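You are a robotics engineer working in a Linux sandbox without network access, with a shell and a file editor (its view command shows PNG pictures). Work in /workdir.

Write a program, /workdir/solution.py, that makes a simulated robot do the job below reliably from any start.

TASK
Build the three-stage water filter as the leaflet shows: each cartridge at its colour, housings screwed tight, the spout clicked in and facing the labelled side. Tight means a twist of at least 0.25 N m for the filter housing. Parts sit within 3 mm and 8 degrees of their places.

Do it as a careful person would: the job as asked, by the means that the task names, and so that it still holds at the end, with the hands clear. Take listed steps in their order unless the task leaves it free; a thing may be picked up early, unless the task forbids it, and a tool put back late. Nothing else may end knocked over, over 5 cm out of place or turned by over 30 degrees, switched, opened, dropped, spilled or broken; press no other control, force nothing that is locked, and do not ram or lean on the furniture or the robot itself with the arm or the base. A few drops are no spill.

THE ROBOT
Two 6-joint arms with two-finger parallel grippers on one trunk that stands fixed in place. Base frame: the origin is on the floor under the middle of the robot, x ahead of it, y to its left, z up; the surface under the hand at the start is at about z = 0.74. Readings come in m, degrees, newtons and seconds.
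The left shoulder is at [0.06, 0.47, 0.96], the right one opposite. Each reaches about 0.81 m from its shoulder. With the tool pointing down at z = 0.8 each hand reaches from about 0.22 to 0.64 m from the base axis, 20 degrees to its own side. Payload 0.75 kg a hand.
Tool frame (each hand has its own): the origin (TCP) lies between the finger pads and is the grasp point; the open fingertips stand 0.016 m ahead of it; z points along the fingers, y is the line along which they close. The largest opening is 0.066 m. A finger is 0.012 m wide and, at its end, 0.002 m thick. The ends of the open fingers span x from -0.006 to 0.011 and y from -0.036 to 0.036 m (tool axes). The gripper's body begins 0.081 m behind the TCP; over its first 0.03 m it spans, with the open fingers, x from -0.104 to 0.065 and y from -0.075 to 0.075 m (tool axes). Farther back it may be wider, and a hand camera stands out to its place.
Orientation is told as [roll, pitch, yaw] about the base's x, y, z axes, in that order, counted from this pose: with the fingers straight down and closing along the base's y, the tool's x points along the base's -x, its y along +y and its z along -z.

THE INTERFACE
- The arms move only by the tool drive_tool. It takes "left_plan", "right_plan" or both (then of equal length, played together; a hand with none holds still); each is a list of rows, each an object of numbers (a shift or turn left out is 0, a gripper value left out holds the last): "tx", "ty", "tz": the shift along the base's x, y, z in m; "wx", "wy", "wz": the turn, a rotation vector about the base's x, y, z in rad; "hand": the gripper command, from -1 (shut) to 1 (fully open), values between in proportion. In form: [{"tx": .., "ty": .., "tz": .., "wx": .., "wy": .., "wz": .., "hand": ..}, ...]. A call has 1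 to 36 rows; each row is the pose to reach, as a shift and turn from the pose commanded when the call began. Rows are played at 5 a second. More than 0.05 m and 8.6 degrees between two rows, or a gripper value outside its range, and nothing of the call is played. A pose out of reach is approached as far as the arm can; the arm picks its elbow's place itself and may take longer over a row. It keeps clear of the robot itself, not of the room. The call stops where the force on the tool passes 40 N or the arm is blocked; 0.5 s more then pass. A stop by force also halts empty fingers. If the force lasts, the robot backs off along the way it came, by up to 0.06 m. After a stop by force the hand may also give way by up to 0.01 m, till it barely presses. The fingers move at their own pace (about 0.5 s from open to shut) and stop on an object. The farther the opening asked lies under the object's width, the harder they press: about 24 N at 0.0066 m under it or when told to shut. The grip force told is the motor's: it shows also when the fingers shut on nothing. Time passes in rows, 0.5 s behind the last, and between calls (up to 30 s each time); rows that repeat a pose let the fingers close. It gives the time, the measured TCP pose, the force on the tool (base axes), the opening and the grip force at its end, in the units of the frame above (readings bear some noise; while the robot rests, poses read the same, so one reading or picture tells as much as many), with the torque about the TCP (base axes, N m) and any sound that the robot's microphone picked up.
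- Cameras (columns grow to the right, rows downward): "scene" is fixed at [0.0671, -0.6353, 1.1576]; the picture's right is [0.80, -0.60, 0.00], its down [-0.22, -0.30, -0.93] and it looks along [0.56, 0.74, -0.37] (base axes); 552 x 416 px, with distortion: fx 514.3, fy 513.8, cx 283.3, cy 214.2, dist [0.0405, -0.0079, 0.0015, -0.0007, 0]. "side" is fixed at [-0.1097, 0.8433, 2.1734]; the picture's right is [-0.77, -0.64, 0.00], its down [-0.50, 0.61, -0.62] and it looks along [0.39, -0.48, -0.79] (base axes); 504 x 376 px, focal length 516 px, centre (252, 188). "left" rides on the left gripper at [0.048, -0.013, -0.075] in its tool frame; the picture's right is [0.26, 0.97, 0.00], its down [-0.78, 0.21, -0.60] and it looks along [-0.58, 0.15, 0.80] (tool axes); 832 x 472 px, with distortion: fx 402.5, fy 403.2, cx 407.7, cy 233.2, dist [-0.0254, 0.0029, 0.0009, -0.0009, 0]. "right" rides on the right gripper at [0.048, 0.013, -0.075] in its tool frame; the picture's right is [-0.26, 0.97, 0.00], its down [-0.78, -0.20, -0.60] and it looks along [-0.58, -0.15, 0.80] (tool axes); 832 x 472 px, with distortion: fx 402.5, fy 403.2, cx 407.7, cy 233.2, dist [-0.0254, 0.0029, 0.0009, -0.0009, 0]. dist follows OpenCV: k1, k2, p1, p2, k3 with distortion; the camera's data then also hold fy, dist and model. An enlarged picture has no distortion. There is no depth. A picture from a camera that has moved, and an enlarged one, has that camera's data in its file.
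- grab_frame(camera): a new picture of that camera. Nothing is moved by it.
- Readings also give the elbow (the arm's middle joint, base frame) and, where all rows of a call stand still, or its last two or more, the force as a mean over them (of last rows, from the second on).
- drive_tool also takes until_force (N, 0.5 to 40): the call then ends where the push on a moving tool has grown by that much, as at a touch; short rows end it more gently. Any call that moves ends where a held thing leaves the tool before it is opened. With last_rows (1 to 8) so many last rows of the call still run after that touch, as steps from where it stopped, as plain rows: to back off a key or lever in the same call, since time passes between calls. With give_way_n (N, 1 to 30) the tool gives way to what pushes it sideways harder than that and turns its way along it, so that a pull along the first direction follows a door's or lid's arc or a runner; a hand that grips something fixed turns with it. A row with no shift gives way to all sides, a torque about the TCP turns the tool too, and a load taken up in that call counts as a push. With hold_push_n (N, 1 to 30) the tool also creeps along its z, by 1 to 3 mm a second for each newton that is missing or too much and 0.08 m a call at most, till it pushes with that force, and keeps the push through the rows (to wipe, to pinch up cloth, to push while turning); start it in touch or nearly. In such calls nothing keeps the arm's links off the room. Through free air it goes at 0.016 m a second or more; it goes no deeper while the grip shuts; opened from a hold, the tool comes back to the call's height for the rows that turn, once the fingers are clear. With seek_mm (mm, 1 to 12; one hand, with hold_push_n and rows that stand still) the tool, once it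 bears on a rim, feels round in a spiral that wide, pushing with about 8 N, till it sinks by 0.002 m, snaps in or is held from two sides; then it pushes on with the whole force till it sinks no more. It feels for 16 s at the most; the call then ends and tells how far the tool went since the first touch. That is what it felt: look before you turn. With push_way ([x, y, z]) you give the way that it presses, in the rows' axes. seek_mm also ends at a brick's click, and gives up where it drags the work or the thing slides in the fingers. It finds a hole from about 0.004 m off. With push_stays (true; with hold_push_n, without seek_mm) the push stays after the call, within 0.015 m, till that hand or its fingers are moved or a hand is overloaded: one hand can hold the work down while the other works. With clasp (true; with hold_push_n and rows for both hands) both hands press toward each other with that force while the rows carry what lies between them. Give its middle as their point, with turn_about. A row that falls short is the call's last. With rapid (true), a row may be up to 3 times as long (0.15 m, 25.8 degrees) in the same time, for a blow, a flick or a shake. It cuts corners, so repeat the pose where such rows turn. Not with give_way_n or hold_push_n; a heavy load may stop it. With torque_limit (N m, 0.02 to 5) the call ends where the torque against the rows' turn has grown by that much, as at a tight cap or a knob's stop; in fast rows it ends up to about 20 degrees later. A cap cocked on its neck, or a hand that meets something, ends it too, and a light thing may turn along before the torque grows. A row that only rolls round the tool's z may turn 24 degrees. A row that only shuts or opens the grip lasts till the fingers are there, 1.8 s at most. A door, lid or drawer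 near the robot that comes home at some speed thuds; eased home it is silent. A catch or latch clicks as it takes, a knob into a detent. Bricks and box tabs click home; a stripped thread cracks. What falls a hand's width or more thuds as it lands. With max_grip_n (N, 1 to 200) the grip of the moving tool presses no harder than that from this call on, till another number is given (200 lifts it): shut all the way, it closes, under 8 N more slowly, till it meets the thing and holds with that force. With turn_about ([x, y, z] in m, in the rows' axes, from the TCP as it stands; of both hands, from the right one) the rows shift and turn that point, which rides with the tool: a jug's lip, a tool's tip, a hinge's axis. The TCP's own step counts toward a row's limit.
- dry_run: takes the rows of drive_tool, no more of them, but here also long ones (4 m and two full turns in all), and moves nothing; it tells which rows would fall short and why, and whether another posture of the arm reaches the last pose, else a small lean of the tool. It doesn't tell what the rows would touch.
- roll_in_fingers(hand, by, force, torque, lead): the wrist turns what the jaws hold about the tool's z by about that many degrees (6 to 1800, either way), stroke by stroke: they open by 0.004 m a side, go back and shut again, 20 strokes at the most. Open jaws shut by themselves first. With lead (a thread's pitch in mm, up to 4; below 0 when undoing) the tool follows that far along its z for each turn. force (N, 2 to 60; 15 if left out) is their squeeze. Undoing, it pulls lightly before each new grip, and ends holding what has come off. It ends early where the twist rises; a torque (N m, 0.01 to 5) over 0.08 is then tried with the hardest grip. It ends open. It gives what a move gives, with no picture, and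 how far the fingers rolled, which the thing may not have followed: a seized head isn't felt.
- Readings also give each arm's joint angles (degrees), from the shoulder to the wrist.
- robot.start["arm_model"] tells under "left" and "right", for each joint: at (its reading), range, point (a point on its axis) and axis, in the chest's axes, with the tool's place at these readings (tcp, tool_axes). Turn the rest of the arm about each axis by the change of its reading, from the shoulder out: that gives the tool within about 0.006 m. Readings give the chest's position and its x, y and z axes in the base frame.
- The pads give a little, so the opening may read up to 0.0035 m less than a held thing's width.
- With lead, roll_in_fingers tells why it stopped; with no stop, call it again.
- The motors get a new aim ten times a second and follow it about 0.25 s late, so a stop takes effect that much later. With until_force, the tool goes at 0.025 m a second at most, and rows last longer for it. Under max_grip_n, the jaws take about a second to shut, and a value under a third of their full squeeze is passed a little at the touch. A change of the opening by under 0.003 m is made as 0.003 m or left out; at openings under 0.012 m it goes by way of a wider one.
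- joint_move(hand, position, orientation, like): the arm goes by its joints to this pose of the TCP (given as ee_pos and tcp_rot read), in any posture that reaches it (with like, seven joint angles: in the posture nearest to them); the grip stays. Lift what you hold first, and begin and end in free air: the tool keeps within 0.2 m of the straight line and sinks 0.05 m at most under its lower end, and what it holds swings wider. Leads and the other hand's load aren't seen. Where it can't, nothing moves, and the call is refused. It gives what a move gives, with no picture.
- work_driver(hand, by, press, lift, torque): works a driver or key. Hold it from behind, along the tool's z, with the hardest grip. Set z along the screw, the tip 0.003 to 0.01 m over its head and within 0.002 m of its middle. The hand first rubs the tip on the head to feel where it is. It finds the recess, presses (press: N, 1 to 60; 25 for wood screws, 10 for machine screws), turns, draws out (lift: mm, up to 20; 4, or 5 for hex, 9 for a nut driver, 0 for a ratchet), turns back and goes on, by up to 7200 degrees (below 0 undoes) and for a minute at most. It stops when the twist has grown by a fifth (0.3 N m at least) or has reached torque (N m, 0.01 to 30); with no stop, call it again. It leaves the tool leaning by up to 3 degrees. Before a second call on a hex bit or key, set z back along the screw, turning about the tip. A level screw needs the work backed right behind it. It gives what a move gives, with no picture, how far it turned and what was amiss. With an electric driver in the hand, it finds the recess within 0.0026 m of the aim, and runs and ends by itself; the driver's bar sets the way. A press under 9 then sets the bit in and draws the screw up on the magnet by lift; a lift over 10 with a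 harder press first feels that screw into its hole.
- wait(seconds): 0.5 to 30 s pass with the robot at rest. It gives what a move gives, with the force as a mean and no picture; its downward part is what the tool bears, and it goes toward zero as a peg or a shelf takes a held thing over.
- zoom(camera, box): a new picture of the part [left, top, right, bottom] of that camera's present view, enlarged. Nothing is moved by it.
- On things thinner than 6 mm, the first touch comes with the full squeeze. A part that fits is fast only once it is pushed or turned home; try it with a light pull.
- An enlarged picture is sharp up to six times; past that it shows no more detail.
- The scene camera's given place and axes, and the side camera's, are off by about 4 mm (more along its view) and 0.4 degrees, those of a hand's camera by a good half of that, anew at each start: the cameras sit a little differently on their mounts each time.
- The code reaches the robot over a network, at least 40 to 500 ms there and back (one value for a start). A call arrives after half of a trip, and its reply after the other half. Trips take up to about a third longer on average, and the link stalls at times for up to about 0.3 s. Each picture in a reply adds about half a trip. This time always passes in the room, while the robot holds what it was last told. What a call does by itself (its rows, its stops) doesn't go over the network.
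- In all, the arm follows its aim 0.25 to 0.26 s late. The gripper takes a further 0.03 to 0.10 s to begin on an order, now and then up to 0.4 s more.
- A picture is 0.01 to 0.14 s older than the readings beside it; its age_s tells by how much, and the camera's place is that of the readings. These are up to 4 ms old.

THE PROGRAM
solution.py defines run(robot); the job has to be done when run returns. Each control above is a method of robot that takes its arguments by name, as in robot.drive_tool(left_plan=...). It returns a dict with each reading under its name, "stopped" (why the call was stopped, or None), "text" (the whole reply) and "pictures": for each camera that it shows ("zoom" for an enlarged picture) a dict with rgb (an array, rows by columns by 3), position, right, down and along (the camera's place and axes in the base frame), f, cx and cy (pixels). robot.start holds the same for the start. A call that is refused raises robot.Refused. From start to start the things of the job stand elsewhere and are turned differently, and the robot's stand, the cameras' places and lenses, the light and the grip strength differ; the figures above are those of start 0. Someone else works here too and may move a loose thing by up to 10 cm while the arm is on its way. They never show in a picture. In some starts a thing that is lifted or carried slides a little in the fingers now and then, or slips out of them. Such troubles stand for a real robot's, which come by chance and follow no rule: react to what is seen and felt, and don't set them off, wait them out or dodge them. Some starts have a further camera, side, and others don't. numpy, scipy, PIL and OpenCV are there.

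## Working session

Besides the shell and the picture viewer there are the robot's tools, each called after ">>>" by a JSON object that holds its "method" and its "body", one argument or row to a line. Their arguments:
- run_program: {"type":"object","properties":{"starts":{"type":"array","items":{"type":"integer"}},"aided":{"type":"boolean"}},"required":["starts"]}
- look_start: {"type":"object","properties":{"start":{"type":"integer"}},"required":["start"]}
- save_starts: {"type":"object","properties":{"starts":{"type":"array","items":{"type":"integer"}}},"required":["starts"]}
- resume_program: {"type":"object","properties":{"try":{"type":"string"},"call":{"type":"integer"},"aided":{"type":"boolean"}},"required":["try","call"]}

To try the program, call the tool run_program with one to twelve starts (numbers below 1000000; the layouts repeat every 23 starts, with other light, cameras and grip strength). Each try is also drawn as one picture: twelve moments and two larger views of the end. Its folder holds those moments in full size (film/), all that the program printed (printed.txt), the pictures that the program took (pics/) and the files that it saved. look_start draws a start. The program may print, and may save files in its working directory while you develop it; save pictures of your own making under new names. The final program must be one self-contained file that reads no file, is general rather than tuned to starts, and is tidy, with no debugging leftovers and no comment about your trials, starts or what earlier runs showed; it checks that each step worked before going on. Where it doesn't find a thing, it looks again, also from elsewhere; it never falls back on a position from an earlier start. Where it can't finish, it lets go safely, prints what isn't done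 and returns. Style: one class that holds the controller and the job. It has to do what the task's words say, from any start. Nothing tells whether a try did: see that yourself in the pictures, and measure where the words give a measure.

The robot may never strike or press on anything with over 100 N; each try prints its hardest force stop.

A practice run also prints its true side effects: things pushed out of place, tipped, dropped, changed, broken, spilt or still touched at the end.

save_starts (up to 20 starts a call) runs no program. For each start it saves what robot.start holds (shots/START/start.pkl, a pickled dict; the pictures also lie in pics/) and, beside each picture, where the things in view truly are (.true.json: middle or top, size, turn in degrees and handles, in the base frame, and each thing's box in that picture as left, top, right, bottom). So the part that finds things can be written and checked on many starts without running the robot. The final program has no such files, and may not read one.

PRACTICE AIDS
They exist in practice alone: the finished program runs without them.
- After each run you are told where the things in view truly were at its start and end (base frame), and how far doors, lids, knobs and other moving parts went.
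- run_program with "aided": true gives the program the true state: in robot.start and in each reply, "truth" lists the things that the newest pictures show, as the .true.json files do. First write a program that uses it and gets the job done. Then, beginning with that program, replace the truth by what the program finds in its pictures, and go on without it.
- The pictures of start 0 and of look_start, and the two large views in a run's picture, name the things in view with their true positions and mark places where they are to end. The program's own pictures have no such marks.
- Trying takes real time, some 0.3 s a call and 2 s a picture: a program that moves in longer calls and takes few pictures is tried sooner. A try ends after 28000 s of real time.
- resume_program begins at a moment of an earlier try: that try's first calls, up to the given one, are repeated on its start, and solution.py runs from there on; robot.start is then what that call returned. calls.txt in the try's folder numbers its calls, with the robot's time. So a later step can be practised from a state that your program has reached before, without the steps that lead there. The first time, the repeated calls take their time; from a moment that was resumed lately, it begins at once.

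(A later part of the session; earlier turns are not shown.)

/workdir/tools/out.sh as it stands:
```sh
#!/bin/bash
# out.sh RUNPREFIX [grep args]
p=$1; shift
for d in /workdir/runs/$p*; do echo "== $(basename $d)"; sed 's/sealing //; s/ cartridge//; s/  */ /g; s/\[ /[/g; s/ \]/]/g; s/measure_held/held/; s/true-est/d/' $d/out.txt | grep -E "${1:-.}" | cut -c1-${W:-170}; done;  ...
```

```bash
cd /workdir && tools/out.sh 025
```

```text
== 025_start17
base [333.42 -34.55 -57.92]
 rec 108 inspect ring OK e0.92 c0.87 est [-181.2 267. 13.5] t0.4 d [1. 1.3 -0.5] t0.0
HOLD 108 ring left lean 0 camz 0.00 q [-28. 41. 86. 5. 51. -109.] slant 0
 rec 116 held ring OK e0.76 c0.62 est [-105.3 -0.8 66.4] t0.7 d [-1.5 1.6 -1.4] t1.0
 letgo l 122 [-84.1 11.5 60.3] q6 -112 w 4.2 24.1 F [-2.3, 6.4, 3.2] tz 0.0
 rec 128 inspect ring OK e0.86 c0.73 est [-108.3 -0.7 30.7] t2.0 d [-0.5 0.2 0.3] t0.0
 rec 132 inspect base OK e0.74 c0.65 est [0. 0. 30.5] t0.3 d [0. 0. -0.] t0.0
 rec 136 inspect ring OK e0.86 c0.77 est [-124.3 333.4 13.5] t0.9 d [2.1 1.2 -0.5] t0.0
HOLD 136 ring left lean 0 camz -0.00 q [-27. 46. 77. 5. 55. -108.] slant 0
 rec 144 held ring OK e0.77 c0.65 est [-24.1 -0.2 65.4] t0.3 d [-0.1 1.1 -0.4] t0.0
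 letgo l 147 [-50.4 -1.4 59.5] q6 -103 w 4.2 24.0 F [-0.2, 0.2, 3.6] tz -0.09
 rec 153 inspect ring OK e0.88 c0.64 est [-23.8 -1.1 31.3] t2.1 d [-0.5 -0.2 -0.3] t0.0
 rec 157 inspect base OK e0.74 c0.71 est [0. 0. 30.5] t0.3 d [0. 0. -0.] t0.0
 rec 161 inspect ring OK e0.87 c0.80 est [-67.2 400.3 12.7] t1.9 d [2.9 0.7 0.3] t0.0
HOLD 161 ring left lean 20 camz 0.34 q [-34. 57. 60. 36. 54. 55.] slant 20
 rec 170 held ring OK e0.61 c0.55 est [59.9 -1.6 63.7] t1.5 d [-0.8 0. -1.7] t8.0
 settle 171 l [-3.8 -1.7 -0.7] -> [0.9 0.3 1.5] 4
 letgo l 177 [33.9 12.2 57.8] q6 115 w 4.7 24.2 F [-6.2, 12.4, 3.2] tz 0.05
 rec 184 inspect ring OK e0.83 c0.44 est [61.2 -1.4 30.5] t6.1 d [-0.7 0.1 0.5] t0.0
 rec 188 inspect base OK e0.74 c0.61 est [0. 0. 30.5] t0.3 d [0. 0. 0.] t0.0
 rec 193 inspect spout OK e0.87 c0.69 est [418.5 38.5 78.2] t2.1 d [-0.6 -3.7 -0.2] t2.0
HOLD 193 spout right lean 0 camz 0.00 q [11. 37. 70. -1. 72. 6.] slant 0
 rec 201 held spout OK e0.71 c0.45 est [123.3 -3. 138.1] t0.2 d [-0.6 -0.9 -0.1] t0.0
 letgo r 205 [126.1 -12.6 166.7] q6 9 w 6.2 23.7 F [1.3, 0.4, 6.0] tz 0.09
 rec 211 inspect spout OK e0.86 c0.23 est [123.7 -2.9 106.2] t3.2 d [-0.1 -1.5 -0.2] t3.0
 rec 215 inspect base OK e0.79 c0.74 est [-0. 0. 30.5] t0.4 d [0. 0. 0.] t0.0
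DUMP e3044 215
touch r 218 [129.2 -37.1 193.9] q6 100 w 20.3 0.0 F [2.1, 1.5, 4.6] tz 0.07
push 5 r 220 [129. -36.5 193.8] q6 100 w 20.3 0.1 F [0.6, 1.9, 7.3] tz 0.06
[([0.374, -0.157, 0.846], -58.0, 3, [0.769, 0.922])]
push 10 r 222 [129. -35.9 193.7] q6 100 w 20.0 0.1 F [0.5, 1.2, 7.0] tz -0.05
[([0.374, -0.157, 0.846], -58.0, 3, [0.77, 0.922])]
push 15 r 224 [129. -35.4 193.8] q6 100 w 20.0 0.1 F [0.4, 0.4, 9.5] tz 0.07
[([0.374, -0.157, 0.846], -58.0, 3, [0.77, 0.922])]
push 20 r 226 [129.3 -36.4 193.] q6 100 w 20.8 1.3 F [-6.5, -4.8, 12.3] tz -0.1
[([0.374, -0.158, 0.845], -58.0, 3, [0.769, 0.922])]
push 25 r 228 [129.2 -36.3 193.] q6 99 w 20.8 1.3 F [-2.4, -1.0, 17.9] tz -0.06
[([0.374, -0.158, 0.845], -58.0, 3, [0.769, 0.922])]
push 30 r 230 [132.9 -31.6 194.3] q6 99 w 20.3 0.1 F [-0.6, 0.0, 21.4] tz 0.02 heard: snap
[([0.377, -0.158, 0.846], -58.0, 0, [0.771, 0.92])]
push 35 r 232 [132.9 -31.6 194.3] q6 99 w 20.3 0.0 F [-3.1, -3.2, 26.4] tz 0.08
[([0.377, -0.158, 0.846], -58.0, 0, [0.771, 0.92])]
 rec 238 inspect spout OK e0.85 c0.50 est [125.7 -0.5 105.] t0.5 d [-1.3 -0.9 1.] t0.0
cpu 38 calls 238 t 579
== 025_start4
base [350.43 13.89 -116.43]
 rec 111 inspect ring OK e0.92 c0.87 est [-346. -15.4 13.8] t0.1 d [0.1 1.4 -0.8] t0.0
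HOLD 111 ring left lean 0 camz 0.00 q [-16. 41. 87. -1. 53. -109.] slant 0
 rec 119 held ring OK e0.74 c0.62 est [-105.5 -0.3 65.2] t0.2 d [-0. 0. -1.2] t1.0
 letgo l 124 [-111.4 26.6 58.9] q6 -110 w 3.9 30.6 F [-2.1, 2.3, 3.3] tz -0.09
 rec 130 inspect ring OK e0.86 c0.52 est [-107.8 -1.8 32.] t1.4 d [-0. 1.5 -1.] t0.0
 rec 134 inspect base OK e0.71 c0.57 est [-0. 0. 30.5] t0.6 d [0. -0. -0.] t0.0
 rec 138 inspect ring OK e0.83 c0.74 est [-388. 62.3 13.4] t1.1 d [0.9 1.4 -0.4] t0.0
HOLD 138 ring left lean 0 camz -0.00 q [-15. 45. 77. -1. 57. -112.] slant 0
 rec 146 held ring OK e0.75 c0.65 est [-23.1 -2.1 65.1] t0.8 d [-0.1 1.9 -0.1] t0.0
 settle 147 l [-1.3 3.1 -2.8] -> [0.1 -0.9 1.5] 5
 letgo l 154 [-31. -23.8 60.7] q6 -110 w 4.4 30.4 F [0.4, -1.2, 2.4] tz 0.0
 rec 160 inspect ring OK e0.83 c0.67 est [-23.7 -1.6 29.6] t5.6 d [-0.4 1. 1.4] t0.0
 settle 161 l [1. -0. 0.6] -> [-0. 0.1 1.6] 5
 rec 172 inspect ring OK e0.87 c0.54 est [-24.2 -1.5 30.9] t4.3 d [0. 0.9 0.1] t0.0
 rec 176 inspect base OK e0.77 c0.79 est [0. -0. 30.5] t0.5 d [-0. 0. 0.] t0.0
 rec 180 inspect ring OK e0.92 c0.87 est [-429.4 139.7 13.7] t0.5 d [1. 1.8 -0.7] t0.0
HOLD 180 ring left lean 0 camz -0.00 q [-13. 56. 57. 3. 58. -109.] slant -10
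 rec 188 held ring OK e0.75 c0.62 est [62.2 -1.7 64.9] t0.8 d [-0.5 0.7 -0.9] t1.0
 letgo l 192 [48.6 -23. 60.7] q6 -107 w 3.9 30.8 F [1.5, -2.5, 5.9] tz 0.12
 rec 198 inspect ring OK e0.86 c0.63 est [59.7 -1.2 31.4] t1.8 d [-0.2 0.2 -0.4] t0.0
 rec 202 inspect base OK e0.68 c0.61 est [0. 0. 30.5] t0.3 d [0. -0. 0.] t0.0
 rec 207 inspect spout OK e0.87 c0.82 est [185.5 356.5 77.7] t2.5 d [0.9 -0.8 0.3] t2.0
HOLD 207 spout right lean 0 camz 0.00 q [17. 39. 66. 2. 72. 14.] slant 0
 rec 217 held spout OK e0.69 c0.24 est [126.3 -1. 138.4] t1.3 d [-0.5 -0.9 0.6] t1.0
 letgo r 220 [125.7 -14.7 167.] q6 87 w 6.2 30.8 F [0.9, 1.2, 2.2] tz 0.03
 rec 226 inspect spout OK e0.83 c0.27 est [124.3 -3. 105.9] t3.1 d [-0.7 -0.2 0.1] t3.0
 rec 230 inspect base OK e0.74 c0.78 est [-0. 0. 30.5] t0.1 d [0. -0. -0.] t0.0
DUMP e2693 230
touch r 232 [122.2 -36.9 195.] q6 -2 w 20.0 0.0 F [1.3, 1.6, 3.5] tz -0.05
push 5 r 234 [122.9 -36.9 193.8] q6 -2 w 20.0 0.2 F [-1.7, -2.8, 4.8] tz 0.04
[([0.267, -0.082, 0.846], -117.0, 3, [0.769, 0.922])]
push 10 r 236 [123.2 -36.2 193.8] q6 -2 w 20.0 0.1 F [-3.3, -4.8, 5.9] tz 0.05
[([0.267, -0.082, 0.846], -117.0, 2, [0.77, 0.922])]
push 15 r 238 [121.3 -36.3 193.5] q6 -2 w 20.0 0.0 F [1.5, 5.4, 11.4] tz -0.03
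[([0.267, -0.081, 0.846], -117.0, 3, [0.769, 0.922])]
push 20 r 240 [122.7 -37.1 193.1] q6 -2 w 20.0 0.0 F [-1.9, 1.8, 12.4] tz 0.03
[([0.267, -0.082, 0.845], -117.0, 3, [0.769, 0.922])]
push 25 r 242 [122.6 -37.3 192.8] q6 -2 w 19.8 0.0 F [-2.6, 1.3, 18.0] tz -0.01
[([0.266, -0.081, 0.845], -117.0, 3, [0.769, 0.922])]
push 30 r 244 [123.9 -32.4 193.7] q6 -2 w 20.2 0.3 F [-1.1, -1.0, 23.7] tz 0.15 heard: snap
[([0.268, -0.083, 0.845], -117.0, 1, [0.77, 0.92])]
push 35 r 246 [124. -32.4 193.5] q6 -2 w 20.0 0.0 F [-1.8, 1.4, 30.4] tz 0.0
[([0.268, -0.083, 0.845], -117.0, 1, [0.77, 0.92])]
 rec 252 inspect spout OK e0.75 c0.16 est [124.8 -0.1 104.3] t2.2 d [-0.3 -0.4 1.7] t0.0
cpu 37 calls 252 t 599
13:05
```

```bash
cd /workdir && ls . src dev tools runs && wc -l src/*.py dev/*.py && cat src/10_geometry.py src/20_arm.py
```

```text
.:
dev
pics
runs
shots
solution.py
src
start0
tmp
tools

dev:
__pycache__
core.py
core_v1.py
devc.py
exp.py
kin.py
off.py
prog.py
showlog.py
vis.py

runs:
002_start0
003_start0
004_start2
005_start2
006_start14
006_start4
006_start8
007_start14
008_start14
009_start14
010_start14
011_start14
012_start14
013_start14
014_start14
015_start14
016_start14
017_start0
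017_start12
017_start4
018_start0
018_start12
018_start4
019_start0
019_start4
019_start7
019_start9
020_start4
021_start4
022_start4
023_start4
024_start8
025_start17
025_start4

src:
10_geometry.py
20_arm.py
30_dots.py
40_kinds.py
50_outline.py
55_slide.py
60_motion.py
70_looking.py
75_stock.py
80_base.py
85_parts.py
90_job.py

tools:
build.sh
calls.py
mont.py
out.sh
recs.py
sub.py
truth.py
   159 src/10_geometry.py
   107 src/20_arm.py
   118 src/30_dots.py
   107 src/40_kinds.py
   144 src/50_outline.py
    38 src/55_slide.py
   173 src/60_motion.py
   134 src/70_looking.py
    88 src/75_stock.py
    73 src/80_base.py
   141 src/85_parts.py
    22 src/90_job.py
   453 dev/core.py
   453 dev/core_v1.py
    83 dev/devc.py
    42 dev/exp.py
   119 dev/kin.py
    43 dev/off.py
  1304 dev/prog.py
     9 dev/showlog.py
    64 dev/vis.py
  3874 total
"""Builds the three-stage water filter.

The hand cameras calibrate both arms on the holes in the base's necks. The base is slid within reach, and each part
is found by its outline, gripped, measured again in the fingers, put on and checked. Lengths are in metres.
"""
from types import SimpleNamespace as Record

import cv2
import numpy as np
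from scipy import ndimage
from scipy.spatial import cKDTree
from scipy.spatial.transform import Rotation

MM, DEG = 0.001, np.pi / 180
X, Y, Z = 0, 1, 2
UP = np.array([0.0, 0.0, 1.0])
TABLE = 0.74
inverse = np.linalg.inv


# Poses are 4 x 4 matrices; most functions also take stacks of them.

def rot(axis, angle):
    R = np.zeros(np.shape(angle) + (3, 3))
    i, j = (axis + 1) % 3, (axis + 2) % 3
    R[..., axis, axis] = 1
    R[..., i, i] = R[..., j, j] = np.cos(angle)
    R[..., j, i], R[..., i, j] = np.sin(angle), -np.sin(angle)
    return R


def turn(vector):
    return Rotation.from_rotvec(vector).as_matrix()


def xyz(x, y, z):
    return np.stack(np.broadcast_arrays(x, y, z), -1).astype(float)


def pose(axes=np.eye(3), place=(0, 0, 0)):
    T = np.zeros(np.broadcast_shapes(np.shape(axes)[:-2], np.shape(place)[:-1]) + (4, 4))
    T[..., :3, :3], T[..., :3, 3], T[..., 3, 3] = axes, place, 1
    return T


def flat_pose(place):
    """The pose on the table for x, y and yaw."""
    x, y, yaw = np.moveaxis(np.asarray(place), -1, 0)
    return pose(rot(Z, yaw), xyz(x, y, TABLE))


def flat_place(T):
    return np.r_[T[:2, 3], bearing(T[:, X])]


def apply(T, points):
    if np.ndim(points) == 1:
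        return T[..., :3, :3] @ points + T[..., :3, 3]
    return points @ np.swapaxes(T[..., :3, :3], -1, -2) + T[..., None, :3, 3]


def moved(T, step):
    """T shifted by the step's first three numbers and turned about its own origin by any further ones."""
    step = np.asarray(step, float)
    axes = turn(step[..., 3:]) @ T[..., :3, :3] if step.shape[-1] > 3 else T[..., :3, :3]
    return pose(axes, T[..., :3, 3] + step[..., :3])


def gap(A, B):
    """The step that takes pose B to pose A."""
    twist = Rotation.from_matrix(A[..., :3, :3] @ np.swapaxes(B[..., :3, :3], -1, -2)).as_rotvec()
    return np.concatenate([A[..., :3, 3] - B[..., :3, 3], twist], -1)


def norm(v):
    return np.sqrt(dot(v, v))


def dot(a, b):
    return np.einsum("...i,...i", a, b)


def unit(v):
    return v / (norm(v)[..., None] + 1e-12)


def bearing(v):
    return np.arctan2(v[..., 1], v[..., 0])


def tilt(T):
    return np.arccos(np.clip(T[..., Z, Z], -1, 1))


def wrap(angle):
    return (angle + np.pi) % (2 * np.pi) - np.pi


def circle(count):
    angles = np.arange(count) * 2 * np.pi / count
    return xyz(np.cos(angles), np.sin(angles), 0)


def linearised(function, x, step=1e-6):
    values = function(x + step * np.vstack([np.zeros(len(x)), np.eye(len(x))])).reshape(len(x) + 1, -1)
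    return values[0], (values[1:] - values[0]).T / step


def damped_step(J, miss, damping):
    return np.linalg.solve(J.T @ J + np.eye(J.shape[1]) * np.square(damping), J.T @ miss)


def filled(path):
    """The postures, with more of them in between."""
    return np.vstack([path[0]] + [np.linspace(a, b, int(abs(b - a).max() / (2 * DEG)) + 2)[1:]
                                  for a, b in zip(path, path[1:])])


# Solids stand for things in tests of clearance and of lines of sight. They are given in millimetres.

def block(low, high):
    low, high = np.multiply(low, MM), np.multiply(high, MM)
    return Record(frame=pose(place=(low + high) / 2), half=(high - low) / 2, round=False)


def rod(start, end, radius, bore=None):
    start, end = np.multiply(start, MM), np.multiply(end, MM)
    along = end - start
    inner = -radius if bore is None else bore
    return Record(frame=pose(rot(Z, bearing(along)) @ rot(Y, np.arccos(unit(along)[Z])), (start + end) / 2), round=True,
                  half=np.array([(radius - inner) / 2 * MM, (radius + inner) / 2 * MM, norm(along) / 2]))


def placed(solids, T):
    return [Record(frame=T @ solid.frame, half=solid.half, round=solid.round) for solid in solids]


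def distance_to(solids, points, limit=0.08):
    """Each point's signed distance from the nearest solid, up to the limit."""
    flat = np.reshape(points, (-1, 3))
    low, high = flat.min(0, initial=9), flat.max(0, initial=-9)
    least = np.full(len(flat), float(limit))
    for solid in solids:
        middle = solid.frame[:3, 3]
        if norm(middle - np.clip(middle, low, high)) < solid.half.sum() + limit:
            x, y, z = abs(solid.frame[:3, :3].T @ (flat - middle).T)
            if solid.round:
                beyond = np.array([abs(np.sqrt(x * x + y * y) - solid.half[Y]) - solid.half[X], z - solid.half[Z]])
            else:
                beyond = np.array([x, y, z]) - solid.half[:, None]
            least = np.minimum(least, norm(np.maximum(beyond, 0).T) + np.minimum(beyond.max(0), 0))
    return least.reshape(np.shape(points)[:-1])


def skin(solids):
    """Points spread over the solids."""
    square = np.round(circle(8))
    return np.vstack([apply(solid.frame, (circle(8) * solid.half[:2].sum() if solid.round else square * solid.half) + z * UP)
                      for solid in solids for z in np.linspace(-1, 1, int(solid.half[Z] / 0.014) + 2) * solid.half[Z]])

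# The arms. A posture is six joint angles, the wrist always bent the same way.

SIDE = {"left": 1, "right": -1}
OTHER = {"left": "right", "right": "left"}
JOINT_SIGNS = {"left": np.array([-1, 1, 1, -1, 1, -1]), "right": np.ones(6)}
UPPER_ARM, CRANK, FOREARM, HAND = 0.30585, 11.22 * DEG, 0.3, 0.1997
JOINT_RANGE = np.array([[-120, -60, 36, -150, 14, -171], [120, 66, 160, 150, 116, 171]]) * DEG
DOWN = np.diag([-1.0, 1.0, -1.0])
WIDE = 0.066
COMPLIANCE = np.array([0.37, 0.155, 0.17, 0.7, 0.5, 1.5]) * DEG
FRICTION = np.array([0.22, 0.1, 0.15, 0.17, 0.15, 0.25]) * DEG
LOAD_FRICTION = 0.53
# An arm's unknown errors: joint offsets, shift and tilt of the shoulder, shift and turn of the camera.
ERROR_SPREAD = np.r_[np.array([0.9, 0.5, 0.5, 2.5, 1.5, 2.5]) * DEG, [2 * MM] * 3, [0.3 * DEG] * 2,
                     [2.5 * MM] * 3, [0.2 * DEG] * 3]
CAMERA_MOUNT = {"left": pose(turn(np.array([-31.16, -23.97, 72.42]) * DEG), [0.0477, -0.01263, -0.0751]),
                "right": pose(turn(np.array([-25.67, -33.36, 100.77]) * DEG), [0.0477, 0.01263, -0.0751])}
# A finger's sections from its tip back: z, least and greatest x, thickness.
FINGER = np.array([[16, -4, 10, 3], [-4, -13, 14, 11], [-42, -29, 23, 30], [-81, -30, 25, 42]]) * MM
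FINGERTIP = np.array([2, 0, 9]) * MM
# Balls that fill the gripper's rail, its cameras and the wrist: x, y, z, radius.
PALM = np.array([[x, y, -94, 14] for x in (-25, -4, 17) for y in range(-64, 65, 16)]
                + [[50, y, z, 18] for y in (-13, 13) for z in (-84, -104)]
                + [[x, y, z, 18] for x in (-52, -75, -98) for y in (-9, 9) for z in (-104, -126)]
                + [[0, 0, z, 40] for z in (-135, -170, -200)]) * MM
GRIPPER = [block((-115, -80, -240), (70, 80, -75)), block((-30, -70, -75), (25, 70, 16))]


def shoulder(hand):
    return np.array([0.06, 0.47 * SIDE[hand], 0.96])


def tool_axes(heading, lean, roll=0.0):
    """The tool pointing down, its tip leant toward the heading; at roll 0 the camera is underneath."""
    return rot(Z, heading) @ rot(Y, np.pi - lean) @ rot(Z, roll)


def chain(hand, q):
    """The tool's pose, and a point on and the direction of each joint's axis."""
    q = np.moveaxis(q, -1, 0)
    waist = rot(Z, q[0])
    elbow = shoulder(hand) + (waist @ rot(Y, q[1] + CRANK))[..., Z] * UPPER_ARM
    top = np.broadcast_to(shoulder(hand), elbow.shape)
    forearm = waist @ rot(Y, q[1] + q[2]) @ rot(Z, q[3])
    wrist = elbow + forearm[..., Z] * FOREARM
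    tool = forearm @ rot(Y, q[4]) @ rot(Z, q[5])
    return (pose(tool, wrist + tool[..., Z] * HAND), np.stack([top, top, elbow, wrist, wrist, wrist], -2),
            np.stack([waist[..., Z], waist[..., Y], waist[..., Y], forearm[..., Z], forearm[..., Y], tool[..., Z]], -2))


def forward(hand, q):
    return chain(hand, q)[0]


def jacobian(hand, q, point=(0, 0, 0)):
    T, points, axes = chain(hand, q)
    return np.vstack([np.cross(axes, apply(T, point) - points).T, axes.T])


def joints_for(hand, T):
    """The posture for a tool pose; a pose out of reach gives a straight elbow, which is out of range."""
    wrist = T[..., :3, 3] - T[..., :3, Z] * HAND - shoulder(hand)
    bend = np.arccos(np.clip((dot(wrist, wrist) - UPPER_ARM ** 2 - FOREARM ** 2) / (2 * UPPER_ARM * FOREARM), -1, 1))
    upper = (np.arctan2(norm(wrist[..., :2]), wrist[..., Z])
             - np.arctan2(FOREARM * np.sin(bend), UPPER_ARM + FOREARM * np.cos(bend)))
    M = rot(Y, -upper - bend) @ rot(Z, -bearing(wrist)) @ T[..., :3, :3]
    return np.stack([bearing(wrist), upper - CRANK, bend + CRANK, bearing(M[..., Z]), tilt(M),
                     np.arctan2(M[..., Z, Y], -M[..., Z, X])], -1)


def joint_margin(q):
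    return np.minimum(q - JOINT_RANGE[0], JOINT_RANGE[1] - q).min(-1)


def joint_loads(hand, q, force):
    """Torques on the joints from the links' weight and from a force on the tool."""
    T, points, axes = chain(hand, q)
    top, elbow, wrist = np.moveaxis(points, -2, 0)[1:4]
    return sum(dot(axes, np.cross(at[..., None, :] - points, load)) * (np.arange(6) < carriers)
               for load, at, carriers in ((-7.7 * UP, 0.32 * top + 0.68 * elbow, 2),
                                          (-7.3 * UP, 0.4 * elbow + 0.6 * wrist, 3),
                                          (-7.4 * UP, apply(T, [-0.006, 0, -0.115]), 6), (force, T[..., :3, 3], 6)))


def mount(hand, errors):
    lean = rot(X, errors[..., 9]) @ rot(Y, errors[..., 10])
    return pose(lean, shoulder(hand) + errors[..., 6:9] - lean @ shoulder(hand))


def true_tool(hand, q, errors):
    return mount(hand, errors) @ forward(hand, q + errors[..., :6])


def true_camera(hand, q, errors):
    return true_tool(hand, q, errors) @ moved(CAMERA_MOUNT[hand], errors[..., 11:17])


def finger_balls(opening):
    balls = []
    for z in np.array([14, 9, 2, -7, -18, -31, -46, -64]) * MM:
        low, high, thickness = (np.interp(-z, -FINGER[:, 0], column) for column in FINGER.T[1:])
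        radius = thickness / 2
        balls += [[x, side * (opening / 2 + radius), z, radius]
                  for side in (-1, 1) for x in np.linspace(low + 0.8 * radius, high - 0.8 * radius, 3)]
    return np.array(balls)
```

```bash
cd /workdir && cat src/30_dots.py src/40_kinds.py
```

```text
# Pictures. A view is an undistorted picture with its camera's pose and matrix.

def project(view, points, camera=None):
    local = apply(inverse(view.camera if camera is None else camera), points)
    return local[..., :2] / np.maximum(local[..., 2:], 0.003) * view.focus + view.centre


def on_level(view, pixels, height):
    """Where the pixels' rays meet a level plane, and the depth there."""
    rays = np.c_[(pixels - view.centre) / view.focus, np.ones(len(pixels))] @ view.camera[:3, :3].T
    depth = (height - view.camera[Z, 3]) / rays[:, Z]
    return view.camera[:3, 3] + rays * depth[:, None], depth


def sample(image, pixels):
    """The image's values at the pixels; zero outside it."""
    rows = pixels.astype(np.float32).reshape(-1, pixels.shape[-2], 2)
    return cv2.remap(image, rows, None, cv2.INTER_LINEAR).reshape(pixels.shape[:-1] + image.shape[2:])


# The base's frame has x along the necks toward the socket and the labels at -y.

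NECKS = np.array([-108, -24, 60]) * MM
SOCKET, LABELS = 125 * MM, -39 * MM
DECK, NECK_TOP, SPIGOT_TOP = 29 * MM, 45 * MM, 61 * MM
HOLES = np.vstack([np.vstack([circle(6) * 15 * MM + [x, 0, NECK_TOP], [x, 0, SPIGOT_TOP]]) for x in NECKS])


def dark_dots(view):
    """Small dark blobs on a pale ground, as rows of column, row and radius."""
    grey = view.rgb.mean(2, np.float32)
    sigmas = 1.1 * 1.3 ** np.arange(9)
    blurred = np.array([cv2.GaussianBlur(grey, (0, 0), sigma) for sigma in sigmas])
    response = (blurred[1:] - blurred[:-1]) / (blurred[1:] + 20)
    dots = []
    for k, v, u in zip(*np.nonzero((response == ndimage.maximum_filter(response, 3)) & (response > 0.025))):
        radius = 1.6 * sigmas[k]
        if min(u, v, grey.shape[1] - 1 - u, grey.shape[0] - 1 - v) < radius + 1:
            continue
        patch = response[k, v - 1:v + 2, u - 1:u + 2]
        mixed = (patch[2, 2] + patch[0, 0] - patch[2, 0] - patch[0, 2]) / 4
        curvature = np.array([[patch[1] @ [1, -2, 1], mixed], [mixed, patch[:, 1] @ [1, -2, 1]]])
        if np.linalg.det(curvature) <= 0.12 * np.trace(curvature) ** 2:
            continue
        ground = sample(view.rgb, [u, v] + circle(16)[:, :2] * (1.45 * radius + 1))
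        colour = np.median(ground, 0)
        if blurred[0, v, u] < 0.85 * np.percentile(ground.mean(1), 25) and colour.min() > max(55, 0.7 * colour.max()):
            slope = np.array([patch[1, 2] - patch[1, 0], patch[2, 1] - patch[0, 1]]) / 2
            dots.append([*([u, v] - np.linalg.solve(curvature, slope)), radius])
    return np.array(dots).reshape(-1, 3)


def hexagons(view, dots):
    """Groups of dots that lie like a neck's six holes: middle, first spoke (both complex) and the dots' numbers."""
    places, depth = on_level(view, dots[:, :2], TABLE + NECK_TOP)
    radius = dots[:, 2] * depth / view.focus[0]
    numbers = np.nonzero((depth < 0.6) & (radius > 1 * MM) & (radius < 3.5 * MM))[0]
    z = places[numbers, X] + 1j * places[numbers, Y]
    spokes = circle(6) @ [1, 1j, 0]
    found = []
    for i, j in cKDTree(places[numbers, :2]).query_pairs(19 * MM):
        for side in (1, 5):
            middle = z[i] + (z[j] - z[i]) * spokes[side]
            spoke = z[i] - middle
            for tolerance in (6 * MM, 4 * MM, 3 * MM):
                distance = abs((middle + spoke * spokes)[:, None] - z)
                near, nearest = distance.min(1) < tolerance, distance.argmin(1)
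                if near.sum() < 4 or not 11 * MM < abs(spoke) < 19 * MM:
                    break
                middle, spoke = np.linalg.lstsq(np.c_[np.ones(6), spokes][near], z[nearest[near]], rcond=None)[0]
            else:
                found.append((near.sum() - 300 * distance.min(1)[near].mean(), middle, spoke,
                              np.where(near, numbers[nearest], -1)))
    kept = []
    for _, *hexagon in sorted(found, key=lambda entry: -entry[0]):
        if all(abs(hexagon[0] - other[0]) > 0.04 for other in kept):
            kept.append(hexagon)
    return kept[:5]


def fit_holes(view, camera, dots, holes, seen):
    """Refines the camera's pose in the base's frame from pairs of holes and dots; None if too few pair up."""
    for tolerance in (5, 3, 1.5, 1.2):
        for _ in range(3):
            miss, J = linearised(lambda x: (project(view, HOLES[holes], moved(camera, x)) - dots[seen]) / 0.2, np.zeros(6))
            information = J.T @ J + np.diag([400] * 3 + [25] * 3)
            camera = moved(camera, -np.linalg.solve(information, J.T @ miss))
        distance, nearest = cKDTree(dots).query(project(view, HOLES, camera))
        holes = np.nonzero(distance < tolerance)[0]
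        seen = nearest[holes]
        if len(holes) < 10:
            return None
    spread = inverse(information) + np.diag([0.2 * MM] * 3 + [0.06 * DEG] * 3) ** 2
    return Record(camera=camera, weight=np.linalg.cholesky(inverse(spread)).T, score=len(holes))


def sight_base(view):
    """The camera's pose in the base's frame, from the necks' holes and the orange label; None if they aren't seen."""
    dots = dark_dots(view)
    groups, sightings = hexagons(view, dots), []
    for middle, end, way in ((a, b, way) for a in groups for b in groups for way in (1, -1)):
        along = way * (end[0] - middle[0])
        if not 0.065 < abs(along) < 0.105:
            continue
        origin = middle[0] - NECKS[1] * along / abs(along)
        pairs = [(7 * neck + (k + round(np.angle(spoke / along) * 3 / np.pi)) % 6, numbers[k])
                 for neck, (_, spoke, numbers) in ((1, middle), (1 + way, end)) for k in range(6) if numbers[k] >= 0]
        sighting = fit_holes(view, inverse(flat_pose([origin.real, origin.imag, np.angle(along)])) @ view.camera,
                             dots[:, :2], *np.transpose(pairs))
        if sighting:
            strips = xyz(NECKS[2] + np.linspace(-0.02, 0.02, 7), [[LABELS], [-LABELS]], DECK)
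            red, _, blue = np.moveaxis(sample(view.rgb, project(view, strips, sighting.camera)) + 1.0, -1, 0)
            label, deck = np.where(shown(view, strips, sighting.camera) & (red > 50), blue / red, np.nan)
            if (label < 0.68).sum() > 1 and (deck > 0.85).sum() > 1:
                sightings.append(sighting)
    return max(sightings, key=lambda sighting: sighting.score, default=None)


# Outlines are given in millimetres. Each row holds a point, the edge's direction there, the normals of the two faces
# that meet in it, and a radius if the edge is the flank of a tube around that point.

def tube(path, radius):
    points, along = (path[1:] + path[:-1]) / 2, unit(np.diff(path, axis=0))
    return np.vstack([np.c_[points * MM, way * along, np.zeros((len(points), 6)), np.full(len(points), radius * MM)]
                      for way in ((1, -1) if radius else (1,))])


def lathe(profile, x=0, count=16):
    """A turned shape. Its profile of radii and heights runs up the outside; the two ends only give directions."""
    profile, out, rows = np.array(profile, float), circle(count), []
    slopes = np.diff(profile, axis=0)
    normals = [unit(out * rise - UP * spread) for spread, rise in slopes]
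    for (radius, z), below, above in zip(profile[1:], normals, normals[1:]):
        rows.append(np.c_[(out * radius + [x, 0, z]) * MM, np.cross(UP, out), below, above, np.zeros(count)])
    for (radius, z), (spread, rise) in zip(profile, slopes):
        if spread == 0 and rise > 5:
            rows.append(tube(xyz(x, 0, z + np.linspace(0, rise, int(rise / 8) + 2)), radius))
    return np.vstack(rows)


def rectangle(middle, length, width, step):
    corners = np.add(middle, xyz([-1, 1, 1, -1, -1], [-1, -1, 1, 1, -1], 0) * [length / 2, width / 2, 0])
    return np.vstack([tube(np.linspace(a, b, int(norm(b - a) / step) + 2), 0) for a, b in zip(corners, corners[1:])])


RED, ORANGE, BLUE, BLACK, WHITE, GREY, WOOD = range(7)


def patches(*groups):
    """Points behind which the picture should show a colour."""
    return np.vstack([np.c_[points * MM, np.full(len(points), colour)] for colour, points in groups])


def kind_of(name, solids, **traits):
    """Turns are those that leave a thing looking the same. Lift is how far above the table it may rest, and grain the
    step of the search for it. Lowered onto the base, its foot meets what guides it at the height entry, is let go at
    release, and is home at seat."""
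    return Record(**{**dict(name=name, solids=solids, marks=skin(solids), turns=pose()[None], slants=pose()[None],
                            rests=[pose()], lift=6 * MM, grain=6 * MM), **traits})


def lying(height, radius):
    return pose(rot(X, np.pi / 2), [0, height / 2 * MM, radius * MM])


def holds(point, leans, pad=(0, 0, 0)):
    """Poses of the tool that bring a place between its pads to the point."""
    lean, roll = (angles.ravel() * DEG for angles in np.meshgrid(leans, [0, 180]))
    return pose(tool_axes(0, lean, roll), np.multiply(point, MM)) @ pose(place=np.multiply(pad, -MM))


def centre(kind, T):
    return apply(T, kind.height / 2 * UP)


SPINS = pose(rot(Z, np.arange(0, 360, 10) * DEG))
QUARTER = np.linspace(0, np.pi / 2, 5)
PIPE = np.vstack([xyz(0, 0, np.linspace(48, 108, 8)), xyz(28 - 28 * np.cos(QUARTER), 0, 116.3 + 28 * np.sin(QUARTER)),
                  xyz(43.5 + 18.5 * np.sin(QUARTER), 0, 125.8 + 18.5 * np.cos(QUARTER)), xyz(62, 0, [115, 104])])
# A ring is held by its wall, so that it stays round. It squares itself to pads that come at a slant.
WALL = np.array([-26.5, 0, 2.25])
SLANTS = pose(rot(Y, -np.arange(0, 31, 10) * DEG), WALL * MM) @ pose(place=-WALL * MM)
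RING = kind_of("sealing ring", [rod((0, 0, 0), (0, 0, 4.5), 28.7, 24.3)], turns=SPINS, lift=11 * MM,
               width=4.5 * MM, height=4.5 * MM, entry=46 * MM, release=46 * MM, seat=DECK, opening=14 * MM,
               holds=pose(rot(Z, np.pi / 2), WALL * MM) @ holds((0, 0, 0), range(-40, 41, 10), (3, 0, 12.5)), slants=SLANTS,
               edges=tube(circle(24)[np.arange(25) % 24] * 26.7 + 2.25 * UP, 2.25),
               colours=patches((RED, circle(16) * 26.5 + 2.25 * UP)))
CARTRIDGES = [kind_of(name + " cartridge", [rod((0, 0, 0), (0, 0, 92), 19.4)], turns=SPINS, rests=[pose(), lying(92, 19)],
                      width=39 * MM, height=92 * MM, entry=SPIGOT_TOP, release=NECK_TOP, seat=NECK_TOP, opening=60 * MM,
                      holds=holds((0, 0, 80), range(0, 91, 10)),
                      edges=lathe([(8, 0), (19.4, 0), (19, 6.4), (19, 85.6), (19.4, 92), (7.8, 92), (7.8, 83)]),
                      colours=patches((colour, xyz(0, 0, np.arange(10, 83, 8)))))
              for name, colour in (("white", WHITE), ("black", BLACK), ("orange", ORANGE))]
HOUSING = kind_of("housing", [rod((0, 0, 0), (0, 0, 115), 27.8)], turns=SPINS, rests=[pose(), lying(115, 28)],
                  width=56 * MM, height=115 * MM, entry=137 * MM, release=42 * MM, seat=34 * MM, opening=WIDE,
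                  holds=holds((0, 0, 104), range(0, 91, 10)),
                  edges=lathe([(24.5, 9), (24.5, 0), (27.9, 0), (27.4, 13.3), (27.4, 93), (27.6, 112), (24.8, 115), (0, 115)]),
                  colours=patches((BLUE, circle(8) * 18 + 110 * UP), (BLUE, circle(8) * 27 + 7 * UP)))
SPOUT = kind_of("spout", [rod((0, 0, 0), (0, 0, 18), 6), rod((0, 0, 18), (0, 0, 43), 10)]
                + [rod(PIPE[a], PIPE[b], 4.3) for a, b in ((0, 8), (8, 10), (10, 12), (12, 14), (14, 16), (16, 19))],
                rests=[pose(), lying(149, 7), lying(149, 7) @ SPINS[18]], width=9 * MM, height=149 * MM,
                entry=48 * MM, release=32 * MM, seat=30 * MM, opening=30 * MM, holds=holds((14, 0, 136), range(-40, 41, 10)),
                edges=np.vstack([lathe([(6, 1), (6, 18), (9.8, 18), (9.8, 42.6), (4.6, 46)], count=12), tube(PIPE, 4.3)]),
                colours=patches((GREY, xyz(0, 0, np.arange(5, 45, 5)))))
SLEEVE = kind_of("spout's sleeve", [rod((0, 0, 0), (0, 0, 18), 9.5)])
TRAY = kind_of("tray", [block((-135, -105, 0), (135, 105, 4))]
               + [block((x - 2, -105, 0), (x + 2, 105, 14)) for x in (-133, 133)]
               + [block((-135, y - 2, 0), (135, y + 2, 14)) for y in (-103, 103)],
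               lift=0, grain=12 * MM, height=14 * MM, edges=rectangle((0, 0, 13), 270, 210, 20),
               colours=patches((GREY, rectangle((0, 0, 8), 240, 180, 60)[:, :3] / MM),
                               (WOOD, rectangle((0, 0, 8), 310, 250, 70)[:, :3] / MM)))
BASE = kind_of("base", [block((-150, -50, 0), (150, 50, 29)), rod((125, 0, 29), (125, 0, 48), 12)]
               + [rod((x, 0, 29), (x, 0, top), radius) for x in NECKS / MM for radius, top in ((23.5, 44), (6, 61))],
               lift=0, grain=8 * MM, height=61 * MM,
               edges=np.vstack([rectangle((0, 0, 28.5), 294, 94, 25), lathe([(11.7, 29), (11.7, 48), (7.7, 48), (6, 45)], 125)]
                               + [lathe([(23.5, 29), (23.5, 42), (20.5, 45), (6, 45), (6, 59)], x, 12) for x in NECKS / MM]
                               + [rectangle((x, LABELS / MM, 29), 50, 11, 10) for x in NECKS / MM]),
               colours=patches((GREY, rectangle((0, 10, 29), 270, 56, 50)[:, :3] / MM),
                               (WOOD, rectangle((0, 0, 29), 360, 160, 70)[:, :3] / MM)))
# The table, the robot's stand, and the slope at the table's far side behind which the leaflet stands.
ROOM = [block((140, -650, 640), (950, 650, 740)), block((-200, -650, 640), (190, 650, 835)),
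        *placed([block((0, -270, 0), (150, 270, 310))], pose(rot(Y, 29 * DEG), [0.715, 0, TABLE]))]
UNSEEN = [block((140, -650, 640), (950, 650, 895))]
```

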